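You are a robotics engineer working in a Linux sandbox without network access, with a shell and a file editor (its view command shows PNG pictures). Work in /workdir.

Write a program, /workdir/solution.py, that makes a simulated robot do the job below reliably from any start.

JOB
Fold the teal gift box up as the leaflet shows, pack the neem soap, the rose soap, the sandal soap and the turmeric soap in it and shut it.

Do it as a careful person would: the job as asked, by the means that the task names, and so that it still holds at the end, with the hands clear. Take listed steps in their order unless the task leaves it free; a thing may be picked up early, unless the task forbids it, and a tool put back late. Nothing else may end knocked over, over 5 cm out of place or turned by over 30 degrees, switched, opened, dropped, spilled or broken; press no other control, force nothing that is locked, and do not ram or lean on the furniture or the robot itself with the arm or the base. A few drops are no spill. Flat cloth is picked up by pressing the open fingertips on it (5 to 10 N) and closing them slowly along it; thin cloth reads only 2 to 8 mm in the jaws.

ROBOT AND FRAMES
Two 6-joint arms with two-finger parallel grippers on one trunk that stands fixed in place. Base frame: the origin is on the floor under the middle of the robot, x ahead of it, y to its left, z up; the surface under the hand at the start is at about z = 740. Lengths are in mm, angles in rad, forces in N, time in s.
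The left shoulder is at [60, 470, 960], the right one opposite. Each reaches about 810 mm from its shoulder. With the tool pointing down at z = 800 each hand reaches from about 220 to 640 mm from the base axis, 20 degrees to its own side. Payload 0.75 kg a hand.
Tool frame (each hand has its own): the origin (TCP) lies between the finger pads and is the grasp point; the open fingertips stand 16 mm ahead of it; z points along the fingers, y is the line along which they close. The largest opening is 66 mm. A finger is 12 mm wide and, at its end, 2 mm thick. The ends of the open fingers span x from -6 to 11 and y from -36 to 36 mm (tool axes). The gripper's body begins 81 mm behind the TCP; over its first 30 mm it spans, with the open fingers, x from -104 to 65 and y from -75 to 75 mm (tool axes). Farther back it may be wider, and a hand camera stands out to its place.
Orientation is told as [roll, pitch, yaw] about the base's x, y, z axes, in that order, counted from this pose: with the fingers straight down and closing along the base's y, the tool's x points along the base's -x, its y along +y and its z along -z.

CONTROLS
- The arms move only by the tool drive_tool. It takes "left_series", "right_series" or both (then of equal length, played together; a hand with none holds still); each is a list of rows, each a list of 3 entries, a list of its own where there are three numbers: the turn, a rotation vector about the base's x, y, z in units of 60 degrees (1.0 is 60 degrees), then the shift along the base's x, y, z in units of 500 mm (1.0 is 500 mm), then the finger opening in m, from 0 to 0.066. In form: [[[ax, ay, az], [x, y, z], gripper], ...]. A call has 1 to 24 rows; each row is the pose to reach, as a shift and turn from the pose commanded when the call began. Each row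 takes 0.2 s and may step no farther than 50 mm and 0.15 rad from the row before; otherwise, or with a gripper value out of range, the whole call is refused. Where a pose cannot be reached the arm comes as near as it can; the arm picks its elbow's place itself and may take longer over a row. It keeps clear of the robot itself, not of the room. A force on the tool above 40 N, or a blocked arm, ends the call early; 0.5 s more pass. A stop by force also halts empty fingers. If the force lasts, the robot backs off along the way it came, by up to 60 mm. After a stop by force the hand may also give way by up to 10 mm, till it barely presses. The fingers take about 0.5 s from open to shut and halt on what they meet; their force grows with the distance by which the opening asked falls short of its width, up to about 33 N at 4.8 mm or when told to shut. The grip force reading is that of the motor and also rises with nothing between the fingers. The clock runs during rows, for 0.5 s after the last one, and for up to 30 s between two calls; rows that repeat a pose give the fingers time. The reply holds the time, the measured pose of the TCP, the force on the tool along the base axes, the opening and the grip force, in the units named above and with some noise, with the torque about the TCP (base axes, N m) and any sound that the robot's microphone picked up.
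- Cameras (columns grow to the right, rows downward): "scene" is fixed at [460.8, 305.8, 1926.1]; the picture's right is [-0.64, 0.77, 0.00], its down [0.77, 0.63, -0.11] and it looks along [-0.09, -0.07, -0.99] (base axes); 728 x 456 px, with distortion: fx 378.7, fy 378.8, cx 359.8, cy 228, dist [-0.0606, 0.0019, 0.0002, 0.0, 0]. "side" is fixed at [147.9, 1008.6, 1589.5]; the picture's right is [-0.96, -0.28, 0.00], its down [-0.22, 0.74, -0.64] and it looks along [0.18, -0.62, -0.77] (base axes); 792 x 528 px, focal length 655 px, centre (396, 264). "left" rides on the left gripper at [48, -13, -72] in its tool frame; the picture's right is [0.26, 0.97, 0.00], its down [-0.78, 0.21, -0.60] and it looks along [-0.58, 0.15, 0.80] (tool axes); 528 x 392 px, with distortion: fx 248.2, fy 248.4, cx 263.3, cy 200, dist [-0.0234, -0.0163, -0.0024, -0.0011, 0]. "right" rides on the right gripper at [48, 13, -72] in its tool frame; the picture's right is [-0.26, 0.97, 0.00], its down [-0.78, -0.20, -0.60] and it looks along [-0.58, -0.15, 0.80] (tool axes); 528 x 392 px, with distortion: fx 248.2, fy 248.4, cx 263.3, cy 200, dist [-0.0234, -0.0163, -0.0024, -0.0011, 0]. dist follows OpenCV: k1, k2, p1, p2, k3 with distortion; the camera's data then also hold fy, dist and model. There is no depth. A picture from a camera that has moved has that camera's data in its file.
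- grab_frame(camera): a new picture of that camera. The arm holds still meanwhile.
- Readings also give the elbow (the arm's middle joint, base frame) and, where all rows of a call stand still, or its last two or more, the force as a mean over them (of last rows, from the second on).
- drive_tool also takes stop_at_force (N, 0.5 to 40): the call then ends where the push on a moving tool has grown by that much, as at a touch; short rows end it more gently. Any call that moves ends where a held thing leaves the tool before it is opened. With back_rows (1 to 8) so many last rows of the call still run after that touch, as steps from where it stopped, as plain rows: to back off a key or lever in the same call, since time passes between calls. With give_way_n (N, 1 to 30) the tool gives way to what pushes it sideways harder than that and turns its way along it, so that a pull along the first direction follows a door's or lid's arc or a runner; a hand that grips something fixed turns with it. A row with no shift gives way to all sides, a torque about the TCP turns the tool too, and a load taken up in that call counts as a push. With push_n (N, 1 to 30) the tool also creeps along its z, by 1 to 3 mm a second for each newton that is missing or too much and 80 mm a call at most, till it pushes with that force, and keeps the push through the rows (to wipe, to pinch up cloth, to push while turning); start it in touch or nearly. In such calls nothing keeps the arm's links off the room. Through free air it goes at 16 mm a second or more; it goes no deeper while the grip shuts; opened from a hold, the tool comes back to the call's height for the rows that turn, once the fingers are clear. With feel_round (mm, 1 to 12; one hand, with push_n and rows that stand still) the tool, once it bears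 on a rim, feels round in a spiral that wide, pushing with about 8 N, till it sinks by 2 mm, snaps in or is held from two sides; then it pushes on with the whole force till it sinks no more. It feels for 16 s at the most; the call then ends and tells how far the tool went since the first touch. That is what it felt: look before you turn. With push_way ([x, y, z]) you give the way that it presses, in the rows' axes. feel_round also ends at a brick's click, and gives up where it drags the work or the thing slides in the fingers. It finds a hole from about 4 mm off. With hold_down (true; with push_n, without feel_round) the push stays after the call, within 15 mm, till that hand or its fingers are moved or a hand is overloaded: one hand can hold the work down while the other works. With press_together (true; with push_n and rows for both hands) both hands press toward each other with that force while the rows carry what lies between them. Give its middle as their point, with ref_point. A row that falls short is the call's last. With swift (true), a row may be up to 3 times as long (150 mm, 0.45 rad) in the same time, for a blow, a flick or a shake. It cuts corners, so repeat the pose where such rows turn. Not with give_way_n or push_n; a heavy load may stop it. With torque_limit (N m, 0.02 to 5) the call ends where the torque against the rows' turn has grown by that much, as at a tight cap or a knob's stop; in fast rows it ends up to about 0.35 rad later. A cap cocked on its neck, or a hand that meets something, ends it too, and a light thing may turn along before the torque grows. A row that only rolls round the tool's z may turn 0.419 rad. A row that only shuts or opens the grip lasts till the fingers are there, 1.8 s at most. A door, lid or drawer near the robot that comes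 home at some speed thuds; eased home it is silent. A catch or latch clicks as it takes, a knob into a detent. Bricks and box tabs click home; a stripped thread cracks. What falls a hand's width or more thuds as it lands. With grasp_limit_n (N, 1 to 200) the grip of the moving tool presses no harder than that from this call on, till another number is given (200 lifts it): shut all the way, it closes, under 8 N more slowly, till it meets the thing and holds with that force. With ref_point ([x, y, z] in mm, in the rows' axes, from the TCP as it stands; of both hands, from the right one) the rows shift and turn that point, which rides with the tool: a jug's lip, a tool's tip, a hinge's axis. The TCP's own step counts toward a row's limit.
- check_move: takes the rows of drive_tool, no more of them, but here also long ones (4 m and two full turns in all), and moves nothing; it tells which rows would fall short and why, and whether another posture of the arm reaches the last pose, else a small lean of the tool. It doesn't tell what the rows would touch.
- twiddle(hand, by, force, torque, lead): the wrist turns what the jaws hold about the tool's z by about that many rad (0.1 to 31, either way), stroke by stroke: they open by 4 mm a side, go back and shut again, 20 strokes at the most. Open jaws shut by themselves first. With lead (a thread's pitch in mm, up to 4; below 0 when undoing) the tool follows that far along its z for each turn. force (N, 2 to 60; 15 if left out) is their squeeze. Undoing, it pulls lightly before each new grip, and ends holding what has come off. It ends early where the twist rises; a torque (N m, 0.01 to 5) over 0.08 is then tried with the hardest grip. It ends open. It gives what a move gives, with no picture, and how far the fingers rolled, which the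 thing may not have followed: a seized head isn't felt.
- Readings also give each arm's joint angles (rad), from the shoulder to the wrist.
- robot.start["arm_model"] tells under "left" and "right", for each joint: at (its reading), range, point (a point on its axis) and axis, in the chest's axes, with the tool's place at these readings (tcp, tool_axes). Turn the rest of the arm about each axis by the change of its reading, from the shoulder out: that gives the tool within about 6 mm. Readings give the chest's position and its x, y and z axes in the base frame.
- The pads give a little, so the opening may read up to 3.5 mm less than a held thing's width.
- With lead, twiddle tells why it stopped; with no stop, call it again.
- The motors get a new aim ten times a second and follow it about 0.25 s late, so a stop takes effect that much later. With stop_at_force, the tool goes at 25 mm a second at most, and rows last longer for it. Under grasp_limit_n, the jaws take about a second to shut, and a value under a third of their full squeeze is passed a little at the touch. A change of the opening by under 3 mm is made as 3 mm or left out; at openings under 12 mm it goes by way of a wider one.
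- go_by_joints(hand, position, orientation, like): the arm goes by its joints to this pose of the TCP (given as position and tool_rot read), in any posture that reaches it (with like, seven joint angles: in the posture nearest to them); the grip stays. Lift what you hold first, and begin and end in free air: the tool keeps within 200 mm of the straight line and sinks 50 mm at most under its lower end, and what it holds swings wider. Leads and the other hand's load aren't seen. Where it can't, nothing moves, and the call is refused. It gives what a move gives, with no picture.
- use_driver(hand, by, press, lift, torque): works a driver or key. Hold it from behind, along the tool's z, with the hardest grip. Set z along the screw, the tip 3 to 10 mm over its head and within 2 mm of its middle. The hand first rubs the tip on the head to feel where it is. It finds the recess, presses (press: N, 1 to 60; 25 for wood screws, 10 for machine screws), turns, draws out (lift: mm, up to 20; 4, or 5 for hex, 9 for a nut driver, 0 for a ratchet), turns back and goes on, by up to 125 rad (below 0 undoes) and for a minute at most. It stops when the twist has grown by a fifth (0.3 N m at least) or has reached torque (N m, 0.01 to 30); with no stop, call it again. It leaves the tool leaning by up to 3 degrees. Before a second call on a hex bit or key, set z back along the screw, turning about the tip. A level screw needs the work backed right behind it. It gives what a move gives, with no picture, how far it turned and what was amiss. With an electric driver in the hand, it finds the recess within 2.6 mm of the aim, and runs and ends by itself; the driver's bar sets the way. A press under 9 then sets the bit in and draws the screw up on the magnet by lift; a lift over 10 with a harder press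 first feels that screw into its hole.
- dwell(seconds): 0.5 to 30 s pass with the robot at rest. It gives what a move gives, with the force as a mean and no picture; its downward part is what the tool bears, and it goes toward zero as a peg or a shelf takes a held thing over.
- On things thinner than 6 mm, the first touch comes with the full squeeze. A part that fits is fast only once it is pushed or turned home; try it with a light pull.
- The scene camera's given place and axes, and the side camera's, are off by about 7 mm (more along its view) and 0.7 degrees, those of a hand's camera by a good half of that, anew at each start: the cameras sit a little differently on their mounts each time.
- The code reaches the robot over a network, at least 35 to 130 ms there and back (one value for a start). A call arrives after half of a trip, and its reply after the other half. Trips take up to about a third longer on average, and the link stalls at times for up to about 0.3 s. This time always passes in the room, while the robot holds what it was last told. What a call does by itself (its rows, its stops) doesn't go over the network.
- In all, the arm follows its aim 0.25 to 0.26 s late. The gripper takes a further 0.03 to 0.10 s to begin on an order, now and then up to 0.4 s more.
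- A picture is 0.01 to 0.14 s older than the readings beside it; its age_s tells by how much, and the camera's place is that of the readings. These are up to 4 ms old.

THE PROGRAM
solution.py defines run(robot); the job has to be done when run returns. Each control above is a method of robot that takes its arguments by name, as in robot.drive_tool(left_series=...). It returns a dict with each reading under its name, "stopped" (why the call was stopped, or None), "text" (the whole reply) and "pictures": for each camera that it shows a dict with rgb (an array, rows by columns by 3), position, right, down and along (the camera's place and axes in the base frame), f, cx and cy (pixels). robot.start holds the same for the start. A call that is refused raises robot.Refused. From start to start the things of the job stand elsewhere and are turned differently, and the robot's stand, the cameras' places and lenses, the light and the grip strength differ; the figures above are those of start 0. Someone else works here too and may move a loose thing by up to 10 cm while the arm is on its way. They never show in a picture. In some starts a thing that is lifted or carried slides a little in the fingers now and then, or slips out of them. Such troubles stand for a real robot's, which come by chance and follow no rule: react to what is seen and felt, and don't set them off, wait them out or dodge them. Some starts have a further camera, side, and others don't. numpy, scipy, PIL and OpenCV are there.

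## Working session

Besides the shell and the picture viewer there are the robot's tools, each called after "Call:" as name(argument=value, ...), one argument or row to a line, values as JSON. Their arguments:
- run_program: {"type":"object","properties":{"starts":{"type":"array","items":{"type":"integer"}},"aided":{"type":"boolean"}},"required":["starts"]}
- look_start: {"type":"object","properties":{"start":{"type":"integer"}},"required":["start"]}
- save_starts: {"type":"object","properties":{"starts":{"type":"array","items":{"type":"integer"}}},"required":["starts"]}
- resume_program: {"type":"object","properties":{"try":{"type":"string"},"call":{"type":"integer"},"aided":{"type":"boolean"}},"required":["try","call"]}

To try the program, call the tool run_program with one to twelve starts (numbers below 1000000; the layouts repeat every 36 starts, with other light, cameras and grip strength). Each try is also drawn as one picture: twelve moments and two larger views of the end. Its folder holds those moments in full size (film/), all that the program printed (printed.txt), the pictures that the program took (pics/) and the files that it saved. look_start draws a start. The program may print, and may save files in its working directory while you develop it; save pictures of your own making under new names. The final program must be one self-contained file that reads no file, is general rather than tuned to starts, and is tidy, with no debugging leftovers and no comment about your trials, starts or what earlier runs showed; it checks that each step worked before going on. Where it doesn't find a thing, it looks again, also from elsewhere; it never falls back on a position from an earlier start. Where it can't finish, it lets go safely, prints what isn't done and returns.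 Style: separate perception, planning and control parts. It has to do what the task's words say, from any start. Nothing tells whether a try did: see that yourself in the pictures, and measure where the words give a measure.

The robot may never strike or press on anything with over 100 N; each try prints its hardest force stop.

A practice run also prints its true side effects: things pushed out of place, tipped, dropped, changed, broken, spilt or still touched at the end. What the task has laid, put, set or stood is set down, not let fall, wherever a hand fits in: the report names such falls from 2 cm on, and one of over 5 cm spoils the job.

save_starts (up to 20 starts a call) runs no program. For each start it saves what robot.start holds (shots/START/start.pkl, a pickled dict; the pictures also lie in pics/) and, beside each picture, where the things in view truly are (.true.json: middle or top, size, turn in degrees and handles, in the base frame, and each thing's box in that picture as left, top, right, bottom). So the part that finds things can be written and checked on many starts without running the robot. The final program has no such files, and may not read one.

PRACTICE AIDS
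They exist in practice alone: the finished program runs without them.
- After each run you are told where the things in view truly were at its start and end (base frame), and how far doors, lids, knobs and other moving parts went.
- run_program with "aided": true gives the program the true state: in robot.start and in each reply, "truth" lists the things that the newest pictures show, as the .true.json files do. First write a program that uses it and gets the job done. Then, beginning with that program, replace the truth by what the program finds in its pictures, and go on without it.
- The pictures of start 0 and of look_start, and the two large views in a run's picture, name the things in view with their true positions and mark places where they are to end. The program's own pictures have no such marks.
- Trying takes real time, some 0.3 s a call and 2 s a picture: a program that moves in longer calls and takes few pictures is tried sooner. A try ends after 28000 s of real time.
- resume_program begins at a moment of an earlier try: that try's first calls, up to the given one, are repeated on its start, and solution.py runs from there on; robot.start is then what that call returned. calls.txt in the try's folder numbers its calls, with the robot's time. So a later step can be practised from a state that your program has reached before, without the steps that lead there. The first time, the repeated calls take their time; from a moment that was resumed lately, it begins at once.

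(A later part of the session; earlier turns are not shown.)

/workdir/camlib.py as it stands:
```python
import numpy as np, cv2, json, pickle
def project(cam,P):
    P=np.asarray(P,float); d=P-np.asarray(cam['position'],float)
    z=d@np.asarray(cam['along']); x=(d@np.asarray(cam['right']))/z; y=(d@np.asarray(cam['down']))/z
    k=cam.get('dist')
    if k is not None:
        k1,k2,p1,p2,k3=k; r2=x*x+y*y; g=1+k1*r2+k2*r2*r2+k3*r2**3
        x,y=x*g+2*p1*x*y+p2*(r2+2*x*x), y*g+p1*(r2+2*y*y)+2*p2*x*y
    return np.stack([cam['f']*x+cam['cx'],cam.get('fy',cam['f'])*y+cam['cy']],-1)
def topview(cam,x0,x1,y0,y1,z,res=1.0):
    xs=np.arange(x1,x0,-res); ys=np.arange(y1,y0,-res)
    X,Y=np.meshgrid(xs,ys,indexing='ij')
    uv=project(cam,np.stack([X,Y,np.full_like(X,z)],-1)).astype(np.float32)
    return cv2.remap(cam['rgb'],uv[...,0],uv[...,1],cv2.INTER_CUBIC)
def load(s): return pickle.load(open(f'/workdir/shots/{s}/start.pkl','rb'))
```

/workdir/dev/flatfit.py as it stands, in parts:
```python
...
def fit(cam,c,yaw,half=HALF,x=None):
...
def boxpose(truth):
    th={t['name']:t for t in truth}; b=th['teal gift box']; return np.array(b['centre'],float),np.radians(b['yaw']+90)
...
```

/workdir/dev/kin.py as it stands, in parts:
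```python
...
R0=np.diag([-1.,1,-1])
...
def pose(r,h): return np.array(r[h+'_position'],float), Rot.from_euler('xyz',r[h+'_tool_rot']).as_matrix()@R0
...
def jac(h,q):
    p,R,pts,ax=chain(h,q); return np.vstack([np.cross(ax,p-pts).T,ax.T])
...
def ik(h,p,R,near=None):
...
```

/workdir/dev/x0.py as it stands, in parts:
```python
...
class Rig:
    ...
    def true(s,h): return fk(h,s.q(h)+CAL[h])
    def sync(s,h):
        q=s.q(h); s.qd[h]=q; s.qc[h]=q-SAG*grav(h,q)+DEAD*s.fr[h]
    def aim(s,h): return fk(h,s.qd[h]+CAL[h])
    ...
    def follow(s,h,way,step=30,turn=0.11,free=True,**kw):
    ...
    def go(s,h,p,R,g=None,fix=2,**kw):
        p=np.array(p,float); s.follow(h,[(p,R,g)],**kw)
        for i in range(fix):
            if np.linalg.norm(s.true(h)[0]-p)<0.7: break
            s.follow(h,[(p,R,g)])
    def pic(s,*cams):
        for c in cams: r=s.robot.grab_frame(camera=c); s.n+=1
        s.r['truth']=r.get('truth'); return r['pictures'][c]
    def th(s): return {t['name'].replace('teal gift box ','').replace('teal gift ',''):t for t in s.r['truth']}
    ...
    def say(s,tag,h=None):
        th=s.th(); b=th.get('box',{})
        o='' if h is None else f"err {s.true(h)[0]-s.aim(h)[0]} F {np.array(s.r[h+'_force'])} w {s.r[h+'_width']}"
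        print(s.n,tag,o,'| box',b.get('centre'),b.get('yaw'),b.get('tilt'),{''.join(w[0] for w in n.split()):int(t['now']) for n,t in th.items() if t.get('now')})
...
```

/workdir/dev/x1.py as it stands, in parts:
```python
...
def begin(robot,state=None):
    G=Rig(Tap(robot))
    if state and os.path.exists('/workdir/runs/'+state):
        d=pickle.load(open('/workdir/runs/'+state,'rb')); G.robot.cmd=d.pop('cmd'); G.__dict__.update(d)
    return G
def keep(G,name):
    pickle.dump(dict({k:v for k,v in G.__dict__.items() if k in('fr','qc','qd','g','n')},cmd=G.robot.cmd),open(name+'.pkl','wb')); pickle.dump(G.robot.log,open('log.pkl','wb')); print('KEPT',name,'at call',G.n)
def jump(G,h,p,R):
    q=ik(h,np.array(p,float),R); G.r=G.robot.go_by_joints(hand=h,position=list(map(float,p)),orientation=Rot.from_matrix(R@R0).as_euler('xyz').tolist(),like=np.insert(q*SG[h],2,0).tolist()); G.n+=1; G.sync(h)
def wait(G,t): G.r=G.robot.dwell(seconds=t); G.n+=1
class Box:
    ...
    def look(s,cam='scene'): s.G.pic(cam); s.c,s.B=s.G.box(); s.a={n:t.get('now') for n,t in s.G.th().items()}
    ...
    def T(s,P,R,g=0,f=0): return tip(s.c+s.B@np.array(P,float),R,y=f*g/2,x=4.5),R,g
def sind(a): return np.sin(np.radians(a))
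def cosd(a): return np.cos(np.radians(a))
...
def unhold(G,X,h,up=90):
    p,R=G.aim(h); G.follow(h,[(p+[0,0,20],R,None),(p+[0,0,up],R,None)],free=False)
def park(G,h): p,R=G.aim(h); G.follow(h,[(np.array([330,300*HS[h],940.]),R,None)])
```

```bash
cd /workdir/dev; cat > fitk2.py <<'E'
from flatfit import *
np.set_printoptions(linewidth=200,suppress=True,precision=1)
L=pickle.load(open('../runs/014_start9/id.pkl','rb')); h='left'
q0=ik(h,*L[0]['cmd']); print(q0.round(2).tolist())
for e in L:
    r=e['r']; e['q']=ik(h,*pose(r,h),q0); e['qc']=ik(h,*e['cmd'],q0); J=jac(h,e['q']); J[:3]/=1000; e['J']=J
    e['F']=np.array(r[h+'_force']); e['M']=np.array(r[h+'_moment'])
for j in range(6):
    S=[e for e in L if e['tag'][:2]==('j',j)]
    print('joint',j); print(' cmd',np.array([e['tag'][2] for e in S])); print(' err',np.array([(e['qc']-e['q'])[j]*1000 for e in S]))
    print(' tau',np.array([-(e['J'][:3].T@e['F'])[j] for e in S]),'\n mom',np.array([-(e['J'][3:].T@e['M'])[j]*10 for e in S]))
    E=np.array([(e['qc']-e['q'])*1000 for e in S]); F=np.array([e['F'] for e in S]); k=np.polyfit(E[:,j],F,1)[0]; Jv=S[0]['J'][:3]
    print(' dF/dE',np.round(k,3).tolist(),'pinv col',np.round(np.linalg.pinv(Jv)[j],2).tolist(),'3x3',np.round(np.linalg.inv(Jv[:,:3])[j],2).tolist() if j<3 else '','other err sd',E.std(0))
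for e in L:
    if e['tag'][0]!='j': print(e['tag'],'dp',pose(e['r'],h)[0]-L[0]['cmd'][0]+[0,0,60],'E',(e['qc']-e['q'])*1000,'F',e['F'],'M',e['M'].round(2).tolist(),e['r']['stopped'] or '')
E
python3 fitk2.py
```

```text
[-0.38, 0.33, 2.16, -1.09, 0.77, 0.57]
joint 0
 cmd [ 25.  20.  15.  10.   5.   0.  -5. -10. -15. -10.  -5.   0.   5.  10.  15.   0.]
 err [ 4.1 -1.1 -1.  -2.4 -1.9 -1.3 -1.6 -1.4 -2.   4.9 -0.5  2.7  0.   2.2  4.3 -5.7]
 tau [ 0.9  0.6 -0.9  0.7 -0.4 -0.9 -0.2 -1.4 -0.3  0.5  0.1 -0.7 -0.1 -0.7  0.7 -0.8] 
 mom [-1.9 -1.   1.8 -1.8  2.3  3.   0.6  2.9 -0.2 -2.  -1.7  2.4 -0.6  1.4 -0.4  0.8]
 dF/dE [-0.002, -0.376, -0.118] pinv col [0.57, 2.46, 0.4] 3x3 [0.94, 2.53, 0.0] other err sd [2.8 0.6 1.4 3.7 1.9 5.5]
joint 1
 cmd [ 50  40  30  20  10   0 -10 -20 -30 -20 -10   0  10  20  30   0]
 err [  7.2  -4.4 -13.9 -23.9 -32.1 -32.  -34.7 -32.6 -33.2 -21.5 -11.1  -6.4  -3.   -3.7  -1.9 -33.1]
 tau [ 2.1  1.4 -1.3 -2.1 -2.4 -2.6 -3.7 -2.8 -2.5 -0.6 -0.   0.8  1.1  0.5  0.6 -2.4] 
 mom [-1.  -1.8  1.4  1.8 -0.1  0.6  1.9 -0.7 -1.5 -2.1  0.5  0.8  0.2 -0.1  0.7 -0.5]
 dF/dE [-0.152, 0.065, 0.394] pinv col [0.85, -1.09, -2.88] 3x3 [1.37, -1.16, -3.41] other err sd [ 0.8 13.9  1.1  3.5  2.   4.7]
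joint 2
 cmd [ 35.  28.  21.  14.   7.   0.  -7. -14. -21. -14.  -7.   0.   7.  14.  21.   0.]
 err [  8.3   0.4  -6.6  -8.4  -9.9 -10.2  -6.8  -7.7  -7.2  -0.    4.    5.7   3.9   4.2   4.9  -8.1]
 tau [ 3.2  1.3 -0.6 -1.2 -2.4 -2.7 -2.7 -2.4 -2.   1.8  3.1  2.6  2.7  3.2  2.7 -2. ] 
 mom [ 1.4 -2.   0.3 -1.1 -0.8  0.1 -0.2 -0.8 -2.2 -1.2  0.4  1.7 -0.7 -1.3 -1.2 -2.1]
 dF/dE [0.793, -0.37, 0.071] pinv col [-1.88, 1.76, 0.7] 3x3 [-2.47, 2.12, 1.25] other err sd [1.4 1.9 6.3 2.8 2.5 4.7]
joint 3
 cmd [ 50  40  30  20  10   0 -10 -20 -30 -20 -10   0  10  20  30   0]
 err [  3.3  -8.4 -14.9  -3.8  -6.2  -7.9 -14.2 -18.2 -10.2  -9.6  -3.6  -1.3  -7.1  -5.4  -2.8 -15.5]
 tau [-0.7 -0.7 -0.7 -0.1  0.2 -0.2 -0.4 -0.4 -0.1 -0.  -0.3 -0.1 -0.4 -0.4  0.   0.1] 
 mom [ 1.   1.1 -1.7 -1.1 -1.2 -1.3 -1.5 -1.5  0.5 -0.1  1.1  1.4  1.1  1.   1.5 -1.7]
 dF/dE [-0.061, -0.021, 0.031] pinv col [-0.39, 0.94, 0.18] 3x3  other err sd [0.8 1.1 1.9 5.6 1.3 2.7]
joint 4
 cmd [ 35.  28.  21.  14.   7.   0.  -7. -14. -21. -14.  -7.   0.   7.  14.  21.   0.]
 err [ 5.9 -2.5  1.7 -5.3 -1.3 -2.  -5.  -0.9 -1.   7.4 10.4 10.5  9.  10.1  2.8 -5.3]
 tau [ 1.1  1.5  1.9  0.6  1.   1.2  0.6  1.4  0.6  1.2  1.3  1.   0.9  0.7 -0.5  0.5] 
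 mom [ 3.4 -1.8 -3.5 -1.5 -3.7 -3.5 -1.1 -3.3 -3.4 -2.4  3.2  2.8  4.   3.6  3.4 -3. ]
 dF/dE [0.003, 0.036, -0.114] pinv col [-1.31, 0.3, 1.3] 3x3  other err sd [0.9 1.  1.5 3.3 5.7 3. ]
joint 5
 cmd [ 50  40  30  20  10   0 -10 -20 -30 -20 -10   0  10  20  30   0]
 err [ -0.2 -11.4   0.   -1.4  -3.4  -4.2  -9.2 -11.6  -4.    5.    4.8  -5.5   4.1  -0.9   5.1  -2.6]
 tau [-0.  0.  0.  0.  0.  0.  0. -0. -0. -0. -0. -0. -0. -0. -0. -0.] 
 mom [ 0.2 -0.8  0.5 -0.  -1.5 -1.  -1.4 -1.1  0.4  0.6 -0.2 -0.6  0.4 -0.4 -0.  -0. ]
 dF/dE [-0.069, 0.052, -0.011] pinv col [0.0, -0.0, -0.0] 3x3  other err sd [0.8 0.6 1.1 4.1 1.7 5.3]
go dp [-2.9  1.3 57.8] E [  3.7  -0.5  -1.2 -23.1   0.3  11.9] F [-4.1  1.7  3.9] M [-0.04, 0.21, -0.22] 
go dp [-2.2  1.4 19.4] E [ -0.8   1.4  -2.5 -14.4  -3.3   9.6] F [-1.5  1.5  5.4] M [-0.11, 0.21, -0.24] 
('z', 12) dp [-2.6  1.5 12. ] E [ -1.5   3.2  -4.5 -12.7  -4.6   7.8] F [-1.6 -0.1  5.8] M [-0.17, 0.2, -0.23] 
('z', 8) dp [-3.4  1.9  6. ] E [ -1.3  -1.7  -5.2 -11.4  -3.    8.2] F [-5.1  3.   6.1] M [-0.19, 0.22, -0.25] 
('z', 4) dp [-3.5  2.   1.2] E [-1.3 -3.7 -6.3 -6.7 -1.   4.3] F [-5.4  3.5  5.8] M [-0.2, 0.2, -0.25] 
('z', 0) dp [-3.   2.1  0.7] E [ -2.3   6.8  -7.5 -14.6  -3.6  17.7] F [-8.1  4.8 15.8] M [0.69, 0.02, 0.14] 
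('z', -3) dp [-2.7  2.3  0.5] E [ -4.1  15.  -10.  -16.6  -6.6  27.2] F [-10.2   9.9  22.4] M [1.04, 0.11, 0.18] 
('z', -6) dp [-2.2  2.4  0.3] E [ -6.2  22.3 -10.5 -21.9 -11.1  42.5] F [-14.8  15.   31.7] M [1.45, 0.22, 0.36] 
('z', -9) dp [-2.   1.8  0.8] E [ -6.4  31.5 -11.3 -27.2 -16.4  57.9] F [-3.9 -0.1  1.7] M [0.22, -0.18, 0.23] stopped in row 1 (left hand): the force on the tool passed its limit at 44 N (the readings are from after the stop); the commanded pose is now the measured one
('z', -12) dp [-2.   1.7  0.9] E [ -6.2  41.2 -12.7 -36.7 -18.4  70.6] F [-2.9  0.3  5.4] M [0.2, -0.02, 0.05] 
('z', -16) dp [-1.8  1.6  0.9] E [ -6.3  53.8 -15.4 -45.7 -20.6  82.3] F [-6.3  5.1 16. ] M [0.63, 0.09, 0.16] 
('z', -20) dp [-1.2  1.8  0.9] E [ -9.3  64.8 -18.3 -49.7 -25.9  95.4] F [-11.5  11.6  29.3] M [1.35, 0.21, 0.35] 
('z', -16) dp [-1.2  1.8  0.8] E [-10.4  50.9 -16.8 -32.  -25.   72.7] F [-6.1  6.7 18. ] M [0.91, 0.1, 0.42] 
('z', -12) dp [-1.5  1.7  1. ] E [ -9.6  39.2 -14.7 -22.4 -22.2  55.7] F [-0.2  0.   5.1] M [0.11, 0.0, 0.15] 
('z', -9) dp [-1.4  1.6  1.1] E [ -9.   30.  -12.2 -15.8 -19.8  43.3] F [ 2.2 -0.9 -2.2] M [-0.31, 0.1, -0.11] 
('z', -6) dp [-2.3  2.3  1. ] E [ -8.3  22.2 -10.  -21.2 -17.4  42.5] F [ 3.  -4.  -3.9] M [-0.09, -0.03, 0.03] 
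('z', -3) dp [-2.9  3.3  0.9] E [ -9.2  14.   -7.9 -25.2 -16.   47.7] F [ 5.9 -2.3 -8.1] M [-0.07, -0.03, -0.02] 
('z', 0) dp [-2.9  3.7  3. ] E [ -8.7  12.4  -6.8 -29.3 -13.7  52.9] F [  8.8  -4.1 -10.2] M [0.15, -0.13, 0.14] 
('z', 3) dp [-3.1  4.   4.9] E [ -9.    9.5  -6.7 -28.  -13.   50.5] F [  8.1  -3.4 -10.5] M [0.17, -0.25, 0.26] 
('z', 6) dp [-3.2  3.8  7.2] E [ -7.6   7.9  -6.  -28.1 -11.2  53.9] F [  5.3  -0.8 -10.6] M [0.26, -0.22, 0.24] 
('z', 10) dp [-2.6  3.4 11.9] E [ -7.6   8.9  -5.  -25.9 -12.1  49.2] F [ 7.8 -2.6 -9.8] M [0.18, -0.25, 0.3] 
('z', 15) dp [-2.3  3.5 16.5] E [ -8.2   7.2  -3.8 -25.3 -12.6  47.9] F [  7.1  -3.5 -10.5] M [0.19, -0.26, 0.23] 
go dp [-1.3  1.9  1.2] E [ -7.6  48.8 -17.1 -31.1 -17.3  55. ] F [-2.1  2.8  7.8] M [-0.08, 0.17, -0.24] 
('v', 182) dp [-1.1  1.9  1. ] E [-16.5  48.8 -18.9 -37.1 -21.3  56.6] F [-9.1  9.3 11.9] M [0.08, 0.2, -0.27] 
('v', 179) dp [-0.9  1.9  0.8] E [-24.1  50.5 -22.9 -39.9 -21.1  61.6] F [-10.3  15.   15.9] M [0.43, 0.25, -0.22] 
('v', 176) dp [0.1 0.3 0.8] E [-28.1  50.7 -22.9 -40.8 -20.   63.3] F [-8.7 16.7 17.1] M [0.5, 0.3, -0.2] 
('v', 173) dp [ 0.5 -2.7  0.9] E [-28.   51.1 -23.1 -37.5 -17.7  56.8] F [-8.6 15.3 15.3] M [0.43, 0.19, -0.19] 
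('v', 170) dp [ 0.9 -5.3  0.8] E [-29.6  50.3 -22.1 -38.3 -17.9  57.2] F [-8.1 14.  13.5] M [0.3, 0.24, -0.18] 
('v', 176) dp [ 1.  -6.3  0.8] E [ -9.9  46.6 -11.7 -33.4 -11.1  66.8] F [-1.1  3.1  7.4] M [0.43, -0.11, 0.31] 
('v', 182) dp [ 0.2 -4.5  1. ] E [  1.   45.   -9.6 -23.2 -10.8  53.3] F [ 3.2 -5.6  3.9] M [0.17, -0.25, 0.19] 
('v', 188) dp [-0.5 -1.   1.2] E [  6.3  43.3  -8.1 -18.  -15.2  51.4] F [ 6.  -7.9  3. ] M [0.16, -0.22, 0.12] 
('v', 194) dp [-0.6  3.1  0.9] E [  9.7  39.7  -5.  -15.3 -19.9  52.9] F [  8.2 -11.1   1.2] M [0.15, -0.15, 0.15] 
('v', 200) dp [-0.4  7.8  1. ] E [ 11.9  38.1  -2.8 -14.5 -23.8  58.4] F [  5.6 -11.4   1.4] M [0.04, -0.14, 0.29] 
('v', 185) dp [0.1 7.7 0.9] E [-26.6  48.3 -21.2 -35.3 -25.8  62.3] F [-9.4 16.2 19.3] M [0.59, 0.42, -0.05] 
('u', 5) dp [2.7 5.2 1.1] E [-16.4  51.6 -24.4 -35.5 -20.2  69.9] F [-16.1  15.8  21.1] M [0.68, 0.37, 0.08] 
('u', 10) dp [5.4 3.3 0.8] E [-11.1  51.2 -28.7 -27.1 -20.3  58. ] F [-19.4  12.   19.7] M [0.78, 0.06, 0.35] 
('u', 15) dp [9.3 1.7 0.8] E [ -7.6  50.  -26.9 -30.4 -23.2  61.5] F [-19.7   8.7  17.6] M [0.65, 0.11, 0.41] 
('u', 5) dp [9.3 1.8 0.7] E [-16.4  37.6  -1.3 -28.4 -24.4  53.8] F [9.3 0.6 8.4] M [0.14, 0.19, -0.22] 
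('u', -5) dp [4.5 3.4 1.1] E [-21.9  37.1   5.6 -25.5 -18.2  43.3] F [15.3 -2.9  0.7] M [-0.07, 0.05, -0.35] 
('u', -15) dp [-4.1  5.8  1.1] E [-26.8  39.5   4.5 -28.5 -15.   43.9] F [15.6 -0.5  1.9] M [-0.05, -0.08, -0.25] 
('u', 0) dp [-2.6  4.1  0.9] E [-10.2  53.1 -26.2 -29.  -12.6  62.1] F [-15.8  11.2  17.7] M [0.82, 0.01, 0.31] 
go dp [-4.1  3.4 38.1] E [ -6.3  -1.4  -5.2 -18.8 -12.7  48.1] F [-2.5  0.9 -7.9] M [0.12, -0.23, 0.25] 
```

```bash
cd /workdir/dev; cat > flex.py <<'E'
from flatfit import *
np.set_printoptions(linewidth=200,suppress=True,precision=1)
L=pickle.load(open('../runs/014_start9/id.pkl','rb')); h='left'; q0=ik(h,*L[0]['cmd'])
for e in L:
    if 'pic' not in e: continue
    c,yaw=boxpose(e['truth']); o=fit(e['pic'],c,yaw)
    if o is None: print(e['tag'],None); continue
    p,R=e['r2']; cp=np.array(e['pic']['position']); t=p+R@[4.5,33,16]; Rm=Rot.from_rotvec(o[0][3:]/1000).as_matrix()
    print(e['tag'],'F',np.array(e['r'][h+'_force']),'tip shift',cp+o[0][:3]+Rm@(t-cp)-t,'rot',o[0][3:],'res %.2f'%o[1],o[2],'read tip z %.1f'%(t[2]-740))
cv2.imwrite('../pics/m.png',cv2.resize([e for e in L if 'pic' in e][3]['pic']['rgb'][...,::-1],None,fx=1.5,fy=1.5))
E
python3 flex.py
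```

```text
go F [-1.5  1.5  5.4] tip shift [ 2.2  5.6 -1.6] rot [-6.9 21.8 38. ] res 0.16 131 read tip z 18.5
('z', 8) F [-5.1  3.   6.1] tip shift [ 1.9  5.6 -1.7] rot [-6.6 21.1 38.5] res 0.15 128 read tip z 6.1
('z', 0) F [-8.1  4.8 15.8] tip shift [ 1.5  5.8 -1.7] rot [-6.4 21.  38.7] res 0.19 122 read tip z 0.8
('z', -6) F [-14.8  15.   31.7] tip shift [ 0.8  5.9 -1.5] rot [-6.5 20.4 39.6] res 0.17 122 read tip z 0.4
('z', -12) F [-2.9  0.3  5.4] tip shift [ 0.8  6.  -1.5] rot [-6.2 21.1 39.5] res 0.21 125 read tip z 1.0
('z', -20) F [-11.5  11.6  29.3] tip shift [ 0.9  5.9 -1.5] rot [-7.2 20.5 38.2] res 0.22 128 read tip z 0.8
('z', -12) F [-0.2  0.   5.1] tip shift [ 0.8  5.9 -1.6] rot [-6.1 20.8 39.4] res 0.23 128 read tip z 1.0
('z', -6) F [ 3.  -4.  -3.9] tip shift [ 1.1  6.  -1.8] rot [-6.4 20.9 39.3] res 0.18 123 read tip z 1.0
('z', 0) F [  8.8  -4.1 -10.2] tip shift [ 1.   5.9 -1.6] rot [-6.5 20.7 39. ] res 0.17 124 read tip z 3.3
('z', 15) F [  7.1  -3.5 -10.5] tip shift [ 1.7  5.9 -1.2] rot [-6.2 21.7 38. ] res 0.21 129 read tip z 16.8
go F [-2.1  2.8  7.8] tip shift [ 1.3  6.2 -1.8] rot [-6.7 21.  39.4] res 0.22 125 read tip z 1.0
('v', 176) F [-8.7 16.7 17.1] tip shift [ 0.5  6.1 -1.1] rot [-6.2 21.4 38.8] res 0.21 125 read tip z 1.0
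('v', 176) F [-1.1  3.1  7.4] tip shift [ 1.5  6.  -1.5] rot [-6.3 21.9 38.1] res 0.20 124 read tip z 0.7
('v', 194) F [  8.2 -11.1   1.2] tip shift [ 1.6  5.9 -2. ] rot [-6.3 20.9 38.3] res 0.19 127 read tip z 0.7
('u', 15) F [-19.7   8.7  17.6] tip shift [ 0.7  6.4 -1.5] rot [-6.3 21.  38.4] res 0.23 125 read tip z 0.7
('u', -15) F [15.6 -0.5  1.9] tip shift [ 0.5  6.3 -1.6] rot [-6.3 21.1 39.3] res 0.23 127 read tip z 1.0
go F [-2.5  0.9 -7.9] tip shift [ 1.8  5.7 -1.1] rot [-7.4 21.7 37.7] res 0.14 135 read tip z 39.2
```

View /workdir/pics/m.png

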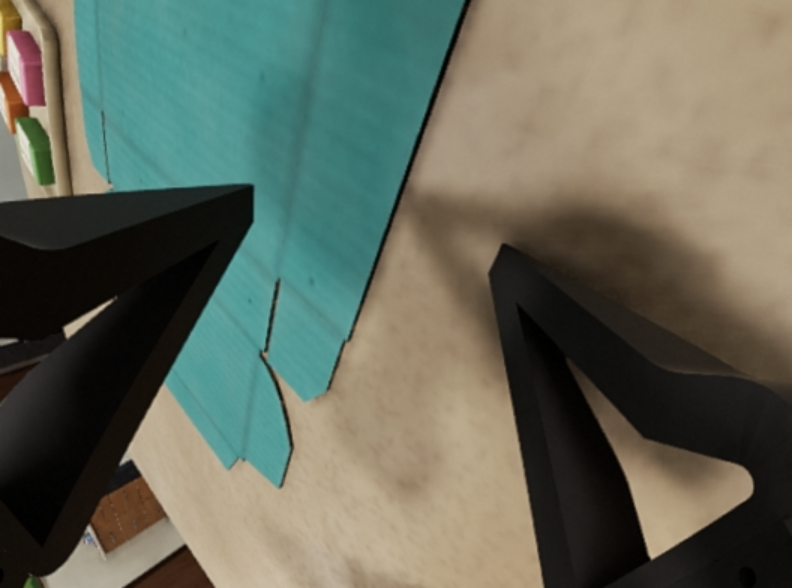

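```bash
cd /workdir
cd dev; cat > e9.py <<'E'
def tool(X,s,lean): return X.R([0,-s*sind(lean),-cosd(lean)],[0,1,0])
def run(robot):
    G=begin(robot); jump(G,'left',[330,330,950],R0); jump(G,'right',[330,-400,950],R0); X=Box(G); h='left'; s=1
    def A(lean,z,g,v=95): R=tool(X,s,lean); return X.T([0,s*v,z],R,g,-s)
    G.go(h,*A(2,40,59),fix=0); G.go(h,*A(2,8,59)); G.follow(h,[A(2,0,59)],free=False,step=3); G.say('down',h)
    p,R,_=A(2,0,53); G.follow(h,[(p,R,53)],free=False,grasp_limit_n=8); wait(G,0.6); X.look(); G.say('closed',h)
    for a in (0,-3,-8,-16,-25,-35,-45):
        p,R,_=A(a,0,54.7-3.0*(1-cosd(a))); G.follow(h,[(p,R,50)],free=False,turn=0.03); X.look(); G.say(f'lean {a} grip {G.r[h+"_grip_force"]}',h)
    X.look(h); p,R=G.aim(h); G.follow(h,[(p,R,62),(p+[0,0,30],R,66),(p+[0,0,60],R,66)],free=False); X.look(); G.say('free'); keep(G,'p1')
    b=X.a['left side']
    if b<8: return
    def P(a,lean,g,r=36,off=0): R=tool(X,s,lean); return X.T([0,s*(101.5+r*cosd(a)-off*sind(a)),1.4+r*sind(a)+off*cosd(a)],R,g,0)
    G.go(h,*P(b,45,24,r=80,off=30),fix=0); G.go(h,*P(b,45,24,r=60,off=6)); G.follow(h,[P(b,45,24,off=6)],free=False); G.say('at',h)
    G.follow(h,[P(max(b,30),45,0)],free=False,step=1.5,grasp_limit_n=15); wait(G,0.6); X.look(); G.say('pinched',h)
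    for aa in ([35,40,45],[55,65,75,90],[100,110,120,130]):
        G.follow(h,[P(a,90-max(a,45),0) for a in aa],free=False,step=5); X.look(); G.say(f'at {aa[-1]}',h)
    wait(G,5); G.follow(h,[P(a,90-a,0) for a in (120,110,100,90,76)],free=False,step=8); G.follow(h,[P(76,14,16),P(76,14,16,r=90)],free=False); X.look(); G.say('rest'); keep(G,'p2')
    b=X.a['left side']; R=X.R([0,0,-1],[0,1,0]); T=lambda P: X.T(P,R,0)
    G.go(h,*T([0,135,70]),fix=0); G.go(h,*T([0,130,36]))
    for v in (115,110,105,100,90): G.follow(h,[T([0,v,36])],free=False,step=3); c=X.c.copy(); X0=Box(G); G.say(f'push {v}')
E
cat kin.py x0.py x1.py e9.py > ../solution.py; python3 mock.py 9 | tail -1 | cut -c1-200
```

```text
mock ok 32 calls 49 s
```

Call:
run_program(
  starts=[9],
  aided=true,
)

```text
start 9: the program ran to its end; ended at 24 s after 28 calls; force stops 0; side effects: none; picture: runs/015_start9/film.png
truly, at the start (base frame, mm): teal gift box middle [342.0, 49.0, 741.0], turned -95.0 degrees; neem soap middle [480.0, -239.0, 754.0], turned -100.0 degrees; teal gift box inside top [344.0, 49.0, 743.0], turned -95.0 degrees; rose soap middle [399.0, -220.0, 754.0], turned -105.0 degrees; sandal soap middle [457.0, -340.0, 754.0], turned -107.0 degrees; turmeric soap middle [375.0, -321.0, 754.0], turned -101.0 degrees; teal gift box back wall middle [433.0, 41.0, 741.0], turned to 0.0 degrees (shut 90.0, open 0.0); guest soap tray middle [428.0, -280.0, 747.0], turned 167.0 degrees; teal gift box right side middle [331.0, -76.0, 741.0], turned to 0.0 degrees (shut 90.0, open 0.0); teal gift box front wall middle [252.0, 56.0, 741.0], turned to -0.0 degrees (shut 90.0, open 0.0); teal gift box right back ear middle [421.0, -84.0, 741.0], turned to 0.0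 degrees (shut 90.0, open 0.0); teal gift box wall top middle [224.0, 59.0, 741.0], turned to -0.0 degrees (shut 90.0, open 0.0); teal gift box right front ear middle [239.0, -68.0, 741.0], turned to -0.0 degrees (shut 90.0, open 0.0); teal gift box left side middle [353.0, 174.0, 741.0], turned to -0.0 degrees (shut 90.0, open 0.0); teal gift box inner wall middle [198.0, 61.0, 741.0], turned to 0.0 degrees (shut 90.0, open 0.0); teal gift box lid middle [518.0, 34.0, 741.0], turned to 0.0 degrees (shut 90.0, open 0.0)
truly, at the end (base frame, mm): teal gift box middle [351.0, 42.0, 742.0], turned -96.0 degrees; neem soap middle [480.0, -239.0, 754.0], turned -100.0 degrees; teal gift box inside top [352.0, 41.0, 743.0], turned -96.0 degrees; rose soap middle [399.0, -220.0, 754.0], turned -105.0 degrees; sandal soap middle [457.0, -340.0, 754.0], turned -107.0 degrees; turmeric soap middle [375.0, -321.0, 754.0], turned -101.0 degrees; teal gift box left side middle [363.0, 167.0, 742.0], turned to 0.2 degrees (shut 90.0, open 0.0); teal gift box left back ear middle [453.0, 157.0, 742.0], turned to 0.1 degrees (shut 90.0, open 0.0); teal gift box left front ear middle [271.0, 176.0, 742.0], turned to 0.1 degrees (shut 90.0, open 0.0); teal gift box front wall middle [260.0, 51.0, 742.0], turned to 0.1 degrees (shut 90.0, open 0.0); teal gift box back wall middle [441.0, 32.0, 741.0], turned to -0.0 degrees (shut 90.0, open 0.0); teal gift box wall top middle [233.0, 54.0, 742.0], turned to -0.0 degrees (shut 90.0, open 0.0); teal gift box left lid wing middle [541.0, 138.0, 742.0], turned to 0.0 degrees (shut 90.0, open 0.0); teal gift box inner wall middle [206.0, 56.0, 742.0], turned to -0.0 degrees (shut 90.0, open 0.0); teal gift box lid middle [526.0, 24.0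, 742.0], turned to 0.0 degrees (shut 90.0, open 0.0); teal gift box right side middle [338.0, -83.0, 742.0], turned to 0.0 degrees (shut 90.0, open 0.0)
truly, parts that move: teal gift box back wall turns from 90 (shut) to 0 (open) degrees: 0 at the start, 0 to 0 on the way, -0 at the end; teal gift box right side turns from 90 (shut) to 0 (open) degrees: 0 at the start, 0 to 0 on the way, 0 at the end; teal gift box front wall turns from 90 (shut) to 0 (open) degrees: -0 at the start, -0 to 0.1 on the way, 0.1 at the end; teal gift box right back ear turns from 90 (shut) to 0 (open) degrees: 0 at the start, 0 to 0 on the way, 0 at the end; teal gift box wall top turns from 90 (shut) to 0 (open) degrees: -0 at the start, -0 to -0 on the way, -0 at the end; teal gift box right front ear turns from 90 (shut) to 0 (open) degrees: -0 at the start, -0 to -0 on the way, -0 at the end; teal gift box left side turns from 90 (shut) to 0 (open) degrees: -0 at the start, -0 to 0.2 on the way, 0.2 at the end; teal gift box inner wall turns from 90 (shut) to 0 (open) degrees: 0 at the start, 0 to 0 on the way, -0 at the end
8 down err [-2.3  3.4  2.3] F [-5.1  5.2 12.8] w 59.7 | box [342.0, 48.0, 741.0] -95.0 0 {}
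11 closed err [0.  2.1 2.3] F [-9.3 10.1  6.5] w 53.6 | box [345.0, 47.0, 741.0] -95.0 0 {}
13 lean 0 grip 0.1 err [-1.   1.7  2. ] F [-10.1  10.7   7.4] w 50.2 | box [346.0, 47.0, 741.0] -95.0 0 {}
15 lean -3 grip 0.1 err [-1.1  1.2  2.1] F [-10.5  10.9   6.8] w 50.2 | box [347.0, 46.0, 741.0] -95.0 0 {}
17 lean -8 grip 0.0 err [-0.7  0.5  1.9] F [-9.7 12.7  6.6] w 50.2 | box [348.0, 45.0, 742.0] -95.0 0 {}
19 lean -16 grip 0.1 err [-0.2  1.1  2. ] F [-8.5 13.   4.3] w 50.2 | box [349.0, 45.0, 741.0] -96.0 0 {}
21 lean -25 grip 0.1 err [-1.4  0.6  2.1] F [-10.2  13.5   5.3] w 50.2 | box [350.0, 44.0, 741.0] -96.0 0 {}
23 lean -35 grip 0.0 err [-0.6  0.1  2.3] F [-11.4  16.3   6.4] w 50.2 | box [350.0, 44.0, 741.0] -96.0 0 {}
25 lean -45 grip 0.0 err [-0.2  0.6  2.5] F [-9.3 17.4  5.4] w 50.2 | box [351.0, 44.0, 741.0] -96.0 0 {}
28 free  | box [351.0, 42.0, 742.0] -96.0 0 {'ls': 0, 'lbe': 0, 'lfe': 0, 'fw': 0}
KEPT p1 at call 28
```

```bash
cd /workdir/dev; python3 - <<'E'
s=open('e9.py').read()
s=s.replace("p,R,_=A(2,0,53); G.follow(h,[(p,R,53)],free=False,grasp_limit_n=8); wait(G,0.6); X.look(); G.say('closed',h)",
"""p,R=G.aim(h); X.look(); G.say('seen')
    for g in (55,51,47,43):
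        G.follow(h,[(p,R,g)],free=False,grasp_limit_n=8); wait(G,0.6); X.look(); G.say(f'closed {g} grip {G.r[h+"_grip_force"]}',h)
        if G.r['left_width']>g+2: break
    X.look(h); w=G.r['left_width']; p0,Rq=G.true(h); v0=(X.B.T@(p0+Rq@[4.5,-w/2,16]-X.c)); print(v0,X.B.T@(p0+Rq@[4.5,w/2,16]-X.c))""")
s=s.replace("A(a,0,54.7-3.0*(1-cosd(a))); G.follow(h,[(p,R,50)]","A(a,0,w-3.0*(1-cosd(a)),v0[1]); G.follow(h,[(p,R,40)]").replace("turn=0.03); X.look(); G.say(f'lean","turn=0.03); G.pic('scene'); G.say(f'lean")
open('e9.py','w').write(s)
E
cat kin.py x0.py x1.py e9.py > ../solution.py; python3 mock.py 9 | tail -1 | cut -c1-200
```

```text
mock ok 35 calls 53 s
```

Call:
run_program(
  starts=[9],
  aided=true,
)

```text
start 9: the program ran to its end; ended at 36 s after 39 calls; force stops 0; side effects: none; picture: runs/016_start9/film.png
truly, at the start (base frame, mm): teal gift box middle [342.0, 49.0, 741.0], turned -95.0 degrees; neem soap middle [480.0, -239.0, 754.0], turned -100.0 degrees; teal gift box inside top [344.0, 49.0, 743.0], turned -95.0 degrees; rose soap middle [399.0, -220.0, 754.0], turned -105.0 degrees; sandal soap middle [457.0, -340.0, 754.0], turned -107.0 degrees; turmeric soap middle [375.0, -321.0, 754.0], turned -101.0 degrees; teal gift box back wall middle [433.0, 41.0, 741.0], turned to 0.0 degrees (shut 90.0, open 0.0); guest soap tray middle [428.0, -280.0, 747.0], turned 167.0 degrees; teal gift box right side middle [331.0, -76.0, 741.0], turned to 0.0 degrees (shut 90.0, open 0.0); teal gift box front wall middle [252.0, 56.0, 741.0], turned to -0.0 degrees (shut 90.0, open 0.0); teal gift box right back ear middle [421.0, -84.0, 741.0], turned to 0.0 degrees (shut 90.0, open 0.0); teal gift box wall top middle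 [224.0, 59.0, 741.0], turned to -0.0 degrees (shut 90.0, open 0.0); teal gift box right front ear middle [239.0, -68.0, 741.0], turned to -0.0 degrees (shut 90.0, open 0.0); teal gift box left side middle [353.0, 174.0, 741.0], turned to -0.0 degrees (shut 90.0, open 0.0); teal gift box inner wall middle [198.0, 61.0, 741.0], turned to 0.0 degrees (shut 90.0, open 0.0); teal gift box lid middle [518.0, 34.0, 741.0], turned to 0.0 degrees (shut 90.0, open 0.0)
truly, at the end (base frame, mm): teal gift box middle [346.0, 43.0, 742.0], turned -95.0 degrees; neem soap middle [480.0, -239.0, 754.0], turned -100.0 degrees; teal gift box inside top [348.0, 43.0, 743.0], turned -95.0 degrees; rose soap middle [399.0, -220.0, 754.0], turned -105.0 degrees; sandal soap middle [457.0, -340.0, 754.0], turned -107.0 degrees; turmeric soap middle [375.0, -321.0, 754.0], turned -101.0 degrees; teal gift box left side middle [357.0, 168.0, 742.0], turned to 0.0 degrees (shut 90.0, open 0.0); teal gift box left front ear middle [264.0, 176.0, 742.0], turned to 0.0 degrees (shut 90.0, open 0.0); teal gift box left back ear middle [446.0, 160.0, 742.0], turned to 0.1 degrees (shut 90.0, open 0.0); teal gift box front wall middle [255.0, 51.0, 742.0], turned to 0.0 degrees (shut 90.0, open 0.0); teal gift box back wall middle [436.0, 35.0, 742.0], turned to -0.0 degrees (shut 90.0, open 0.0); teal gift box wall top middle [228.0, 53.0, 742.0], turned to 0.0 degrees (shut 90.0, open 0.0); teal gift box left lid wing middle [534.0, 142.0, 742.0], turned to 0.0 degrees (shut 90.0, open 0.0); teal gift box inner wall middle [201.0, 55.0, 742.0], turned to -0.0 degrees (shut 90.0, open 0.0); teal gift box lid middle [521.0, 28.0, 742.0], turned to 0.0 degrees (shut 90.0, open 0.0); guest soap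 tray middle [428.0, -280.0, 747.0], turned 167.0 degrees
truly, parts that move: teal gift box back wall turns from 90 (shut) to 0 (open) degrees: 0 at the start, 0 to 0 on the way, -0 at the end; teal gift box right side turns from 90 (shut) to 0 (open) degrees: 0 at the start, 0 to 0 on the way, -0 at the end; teal gift box front wall turns from 90 (shut) to 0 (open) degrees: -0 at the start, -0 to -0 on the way, 0 at the end; teal gift box right back ear turns from 90 (shut) to 0 (open) degrees: 0 at the start, 0 to 0 on the way, 0 at the end; teal gift box wall top turns from 90 (shut) to 0 (open) degrees: -0 at the start, -0 to -0 on the way, 0 at the end; teal gift box right front ear turns from 90 (shut) to 0 (open) degrees: -0 at the start, -0 to -0 on the way, -0 at the end; teal gift box left side turns from 90 (shut) to 0 (open) degrees: -0 at the start, -0 to -0 on the way, 0 at the end; teal gift box inner wall turns from 90 (shut) to 0 (open) degrees: 0 at the start, 0 to 0 on the way, -0 at the end
8 down err [-2.3  3.4  2.3] F [-5.1  5.2 12.8] w 59.7 | box [342.0, 48.0, 741.0] -95.0 0 {}
9 seen  | box [342.0, 48.0, 741.0] -95.0 0 {}
12 closed 55 grip 0.0 err [-2.2  2.2  2.2] F [-9.6  8.7 11.7] w 56.2 | box [342.0, 49.0, 741.0] -95.0 0 {}
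15 closed 51 grip 0.6 err [-2.2  1.1  2.3] F [-5.1  2.7 11.2] w 51.3 | box [343.0, 50.0, 741.0] -95.0 0 {}
18 closed 47 grip 7.0 err [-2.1  1.   2.3] F [-2.1  0.4 11.8] w 49.0 | box [343.0, 50.0, 741.0] -95.0 0 {}
21 closed 43 grip 7.5 err [-2.   1.   2.3] F [-2.9 -0.3 13.4] w 49.0 | box [343.0, 50.0, 741.0] -95.0 0 {}
[-3.3 99.7  2.2] [ -2.7 148.7   0.3]
24 lean 0 grip 1.5 err [-0.2  1.5  2.2] F [-6.5  7.2  8. ] w 41.0 | box [345.0, 48.0, 741.0] -95.0 0 {}
26 lean -3 grip 0.2 err [-0.2  1.2  2. ] F [-8.4  9.9  6.7] w 40.7 | box [345.0, 48.0, 741.0] -95.0 0 {}
28 lean -8 grip 0.0 err [-0.4  1.1  1.9] F [-9.6 12.1  6.5] w 40.3 | box [345.0, 47.0, 741.0] -95.0 0 {}
30 lean -16 grip 0.0 err [0.1 1.2 1.5] F [-8.7 11.   4.7] w 40.7 | box [345.0, 47.0, 741.0] -95.0 0 {}
32 lean -25 grip 0.1 err [-0.4 -0.   1.5] F [-8.6 14.   4.8] w 40.7 | box [345.0, 47.0, 742.0] -95.0 0 {}
34 lean -35 grip 0.0 err [-0.3  0.6  1.1] F [-9.6 13.2  5.2] w 40.3 | box [345.0, 47.0, 742.0] -95.0 0 {}
36 lean -45 grip 0.1 err [-1.   0.5  1.2] F [-10.   17.4   5.2] w 40.7 | box [345.0, 47.0, 742.0] -95.0 0 {}
39 free  | box [346.0, 43.0, 742.0] -95.0 0 {'lbe': 0}
KEPT p1 at call 39
```

```bash
cd /workdir/dev; cat > e10.py <<'E'
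def run(robot):
    G=begin(robot); X=Box(G); h='left'
    def S(tag): G.pic('scene'); th=G.th(); b=th['box']; print(tag,b['centre'],b['yaw'],b['tilt'],{k:th[k]['now'] for k in('left side','left front ear','left back ear')},'w',G.r['left_width'],'grip',G.r['left_grip_force'])
    R=X.R([0,0,-1],[0,1,0]); T=lambda P,g=0: X.T(P,R,g)
    G.go(h,*T([0,110,80],66),fix=0); G.go(h,*T([0,110,8],66))
    for g in (44,38,32,26,20,14):
        G.follow(h,[T([0,92+g/2,8],g)],free=False); wait(G,0.6); S(f'close {g}')
    G.follow(h,[T([0,108,8],50),T([0,108,80],50)],free=False); S('open')
    G.sync('right'); unhold(G,X,'right'); G.g['right']=0; park(G,'right'); X.look()
    G.go(h,*T([0,135,70]),fix=0); G.go(h,*T([0,130,36]))
    for v in (122,118,114,110,105,100,90): G.follow(h,[T([0,v,36])],free=False,step=3); S(f'push {v}')
    G.follow(h,[T([0,130,36]),T([0,130,80])],free=False); X.look(); S('off')
    b=X.a['left side']; s=1; e=-1; up=np.array([0,s*cosd(b),sind(b)]); inw=np.array([0,-s*sind(b),cosd(b)]); out=np.array([e,0,0.])
    H=np.array([63.2*e,s*101.5,1.4])+up*30; R=X.R([0,-s*0.25,-1],[0,1,0])
    def P(a,off=9): return H+42*(out*cosd(a)+inw*sind(a))+off*(out*sind(a)-inw*cosd(a))
    G.go(h,*X.T(P(0,25)+[0,0,50],R),fix=0); G.go(h,*X.T(P(0,20),R),fix=1)
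    for a in range(0,100,15): G.follow(h,[X.T(P(a),R)],free=False,step=4); S(f'ear {a}')
    G.follow(h,[X.T(P(45,20),R),X.T(P(45,20)+[0,0,60],R)],free=False); X.look(); S('off')
    b=X.a['left side']; R=X.R([0,-cosd(b),-sind(b)],[0,1,0]); Q=lambda r,g,dz=0: X.T([40,101.5+r*cosd(b),1.4+r*sind(b)+dz],R,g)
    G.go(h,*Q(80,20),fix=0); G.go(h,*Q(22,20)); G.follow(h,[Q(22,0)],free=False,grasp_limit_n=20); wait(G,1); S('pinch')
    for dz in (10,30,60): G.follow(h,[Q(22,0,dz)],free=False,step=6); S(f'lift {dz}')
    G.pic('side'); G.follow(h,[Q(22,0,0)],free=False,step=6); S('down')
E
cat kin.py x0.py x1.py e10.py > ../solution.py; python3 mock.py 9 | tail -1 | cut -c1-200
```

```text
mock ok 45 calls 52 s
```

Call:
resume_program(
  try="012_start9",
  call=39,
  aided=true,
)

```text
start 9: the program ran to its end; ended at 108 s after 85 calls; force stops 0; side effects: gift box left side is still touched; picture: runs/017_start9/film.png
truly, at the start (base frame, mm): teal gift box middle [342.0, 49.0, 741.0], turned -95.0 degrees; neem soap middle [480.0, -239.0, 754.0], turned -100.0 degrees; teal gift box inside top [344.0, 49.0, 743.0], turned -95.0 degrees; rose soap middle [399.0, -220.0, 754.0], turned -105.0 degrees; sandal soap middle [457.0, -340.0, 754.0], turned -107.0 degrees; turmeric soap middle [375.0, -321.0, 754.0], turned -101.0 degrees; teal gift box back wall middle [433.0, 41.0, 741.0], turned to 0.0 degrees (shut 90.0, open 0.0); guest soap tray middle [428.0, -280.0, 747.0], turned 167.0 degrees; teal gift box right side middle [331.0, -76.0, 741.0], turned to 0.0 degrees (shut 90.0, open 0.0); teal gift box front wall middle [252.0, 56.0, 741.0], turned to -0.0 degrees (shut 90.0, open 0.0); teal gift box right back ear middle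 [421.0, -84.0, 741.0], turned to 0.0 degrees (shut 90.0, open 0.0); teal gift box wall top middle [224.0, 59.0, 741.0], turned to -0.0 degrees (shut 90.0, open 0.0); teal gift box right front ear middle [239.0, -68.0, 741.0], turned to -0.0 degrees (shut 90.0, open 0.0); teal gift box left side middle [353.0, 174.0, 741.0], turned to -0.0 degrees (shut 90.0, open 0.0); teal gift box inner wall middle [198.0, 61.0, 741.0], turned to 0.0 degrees (shut 90.0, open 0.0); teal gift box lid middle [518.0, 34.0, 741.0], turned to 0.0 degrees (shut 90.0, open 0.0)
truly, at the end (base frame, mm): teal gift box middle [369.0, -4.0, 743.0], turned -89.0 degrees; neem soap middle [481.0, -240.0, 754.0], turned -100.0 degrees; teal gift box inside top [371.0, -3.0, 745.0], turned -89.0 degrees; rose soap middle [399.0, -221.0, 754.0], turned -105.0 degrees; sandal soap middle [457.0, -342.0, 754.0], turned -107.0 degrees; turmeric soap middle [375.0, -323.0, 754.0], turned -101.0 degrees; teal gift box left side middle [367.0, 105.0, 767.0], turned to 72.1 degrees (shut 90.0, open 0.0); teal gift box left back ear middle [457.0, 107.0, 766.0], turned to 0.0 degrees (shut 90.0, open 0.0); teal gift box back wall middle [460.0, -2.0, 743.0], turned to 0.4 degrees (shut 90.0, open 0.0); teal gift box left front ear middle [275.0, 102.0, 768.0], turned to 1.3 degrees (shut 90.0, open 0.0); teal gift box left lid wing middle [546.0, 115.0, 744.0], turned to 0.0 degrees (shut 90.0, open 0.0); teal gift box front wall middle [279.0, -5.0, 744.0], turned to 0.0 degrees (shut 90.0, open 0.0); teal gift box lid middle [546.0, 0.0, 743.0], turned to 0.0 degrees (shut 90.0, open 0.0); teal gift box wall top middle [251.0, -6.0, 744.0], turned to 0.0 degrees (shut 90.0, open 0.0); teal gift box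 inner wall middle [224.0, -7.0, 744.0], turned to 0.0 degrees (shut 90.0, open 0.0); guest soap tray middle [428.0, -282.0, 747.0], turned 167.0 degrees
truly, parts that move: teal gift box back wall turns from 90 (shut) to 0 (open) degrees: 0 at the start, -0.5 to 0.4 on the way, 0.4 at the end; teal gift box right side turns from 90 (shut) to 0 (open) degrees: 0 at the start, 0 to 0.4 on the way, 0.3 at the end; teal gift box front wall turns from 90 (shut) to 0 (open) degrees: -0 at the start, -0 to -0 on the way, 0 at the end; teal gift box right back ear turns from 90 (shut) to 0 (open) degrees: 0 at the start, 0 to 0 on the way, 0 at the end; teal gift box wall top turns from 90 (shut) to 0 (open) degrees: -0 at the start, -0 to -0 on the way, 0 at the end; teal gift box right front ear turns from 90 (shut) to 0 (open) degrees: -0 at the start, -0 to -0 on the way, 0 at the end; teal gift box left side turns from 90 (shut) to 0 (open) degrees: -0 at the start, -0 to 126.1 on the way, 72.1 at the end; teal gift box inner wall turns from 90 (shut) to 0 (open) degrees: 0 at the start, 0 to 0 on the way, 0 at the end
ft back ear': 0.0} w 50.2 grip 0.0
push 122 [347.0, 48.0, 742.0] -95.0 0 {'left side': 72.4, 'left front ear': 0.0, 'left back ear': 0.0} w 0.0 grip 16.9
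push 118 [347.0, 47.0, 742.0] -95.0 0 {'left side': 72.4, 'left front ear': 0.0, 'left back ear': 0.0} w 0.0 grip 16.8
push 114 [348.0, 44.0, 742.0] -95.0 0 {'left side': 72.4, 'left front ear': 0.0, 'left back ear': 0.0} w 0.0 grip 16.8
push 110 [348.0, 40.0, 742.0] -94.0 0 {'left side': 72.4, 'left front ear': 0.0, 'left back ear': 0.0} w 0.0 grip 16.3
push 105 [349.0, 36.0, 742.0] -94.0 0 {'left side': 72.4, 'left front ear': 0.0, 'left back ear': 0.0} w 0.0 grip 17.1
push 100 [350.0, 30.0, 742.0] -93.0 0 {'left side': 72.4, 'left front ear': 0.0, 'left back ear': 0.0} w 0.0 grip 17.3
push 90 [351.0, 20.0, 741.0] -92.0 0 {'left side': 72.4, 'left front ear': 0.0, 'left back ear': 0.0} w 0.0 grip 16.4
off [351.0, 20.0, 742.0] -92.0 0 {'left side': 72.4, 'left front ear': 0.0, 'left back ear': 0.0} w 0.0 grip 16.7
ear 0 [351.0, 19.0, 742.0] -92.0 0 {'left side': 72.4, 'left front ear': 0.7, 'left back ear': 0.0} w 0.0 grip 17.2
ear 15 [352.0, 11.0, 742.0] -90.0 0 {'left side': 72.4, 'left front ear': 1.6, 'left back ear': 0.0} w 0.0 grip 17.4
ear 30 [355.0, 3.0, 741.0] -88.0 0 {'left side': 72.4, 'left front ear': 1.6, 'left back ear': 0.0} w 0.0 grip 16.8
ear 45 [358.0, -2.0, 742.0] -88.0 0 {'left side': 74.2, 'left front ear': 4.0, 'left back ear': 0.0} w 0.0 grip 17.3
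ear 60 [361.0, -2.0, 742.0] -89.0 0 {'left side': 83.2, 'left front ear': 7.4, 'left back ear': 0.0} w 0.0 grip 16.9
ear 75 [367.0, -2.0, 743.0] -91.0 1 {'left side': 91.9, 'left front ear': 10.5, 'left back ear': 0.0} w 0.0 grip 17.4
ear 90 [372.0, -4.0, 744.0] -93.0 1 {'left side': 96.1, 'left front ear': 14.9, 'left back ear': 0.0} w 0.0 grip 17.2
off [368.0, -4.0, 742.0] -90.0 0 {'left side': 72.5, 'left front ear': 1.3, 'left back ear': 0.0} w 0.0 grip 17.0
pinch [369.0, -4.0, 742.0] -89.0 0 {'left side': 72.3, 'left front ear': 1.3, 'left back ear': 0.0} w 1.9 grip 20.0
lift 10 [369.0, -4.0, 748.0] -89.0 2 {'left side': 70.3, 'left front ear': 1.3, 'left back ear': 0.0} w 1.9 grip 20.4
lift 30 [370.0, -3.0, 760.0] -89.0 7 {'left side': 65.2, 'left front ear': 1.3, 'left back ear': 0.0} w 1.9 grip 20.7
lift 60 [370.0, -1.0, 778.0] -89.0 14 {'left side': 58.7, 'left front ear': 1.3, 'left back ear': 0.0} w 1.9 grip 20.4
down [369.0, -4.0, 743.0] -89.0 1 {'left side': 72.1, 'left front ear': 1.3, 'left back ear': 0.0} w 1.9 grip 20.4
```

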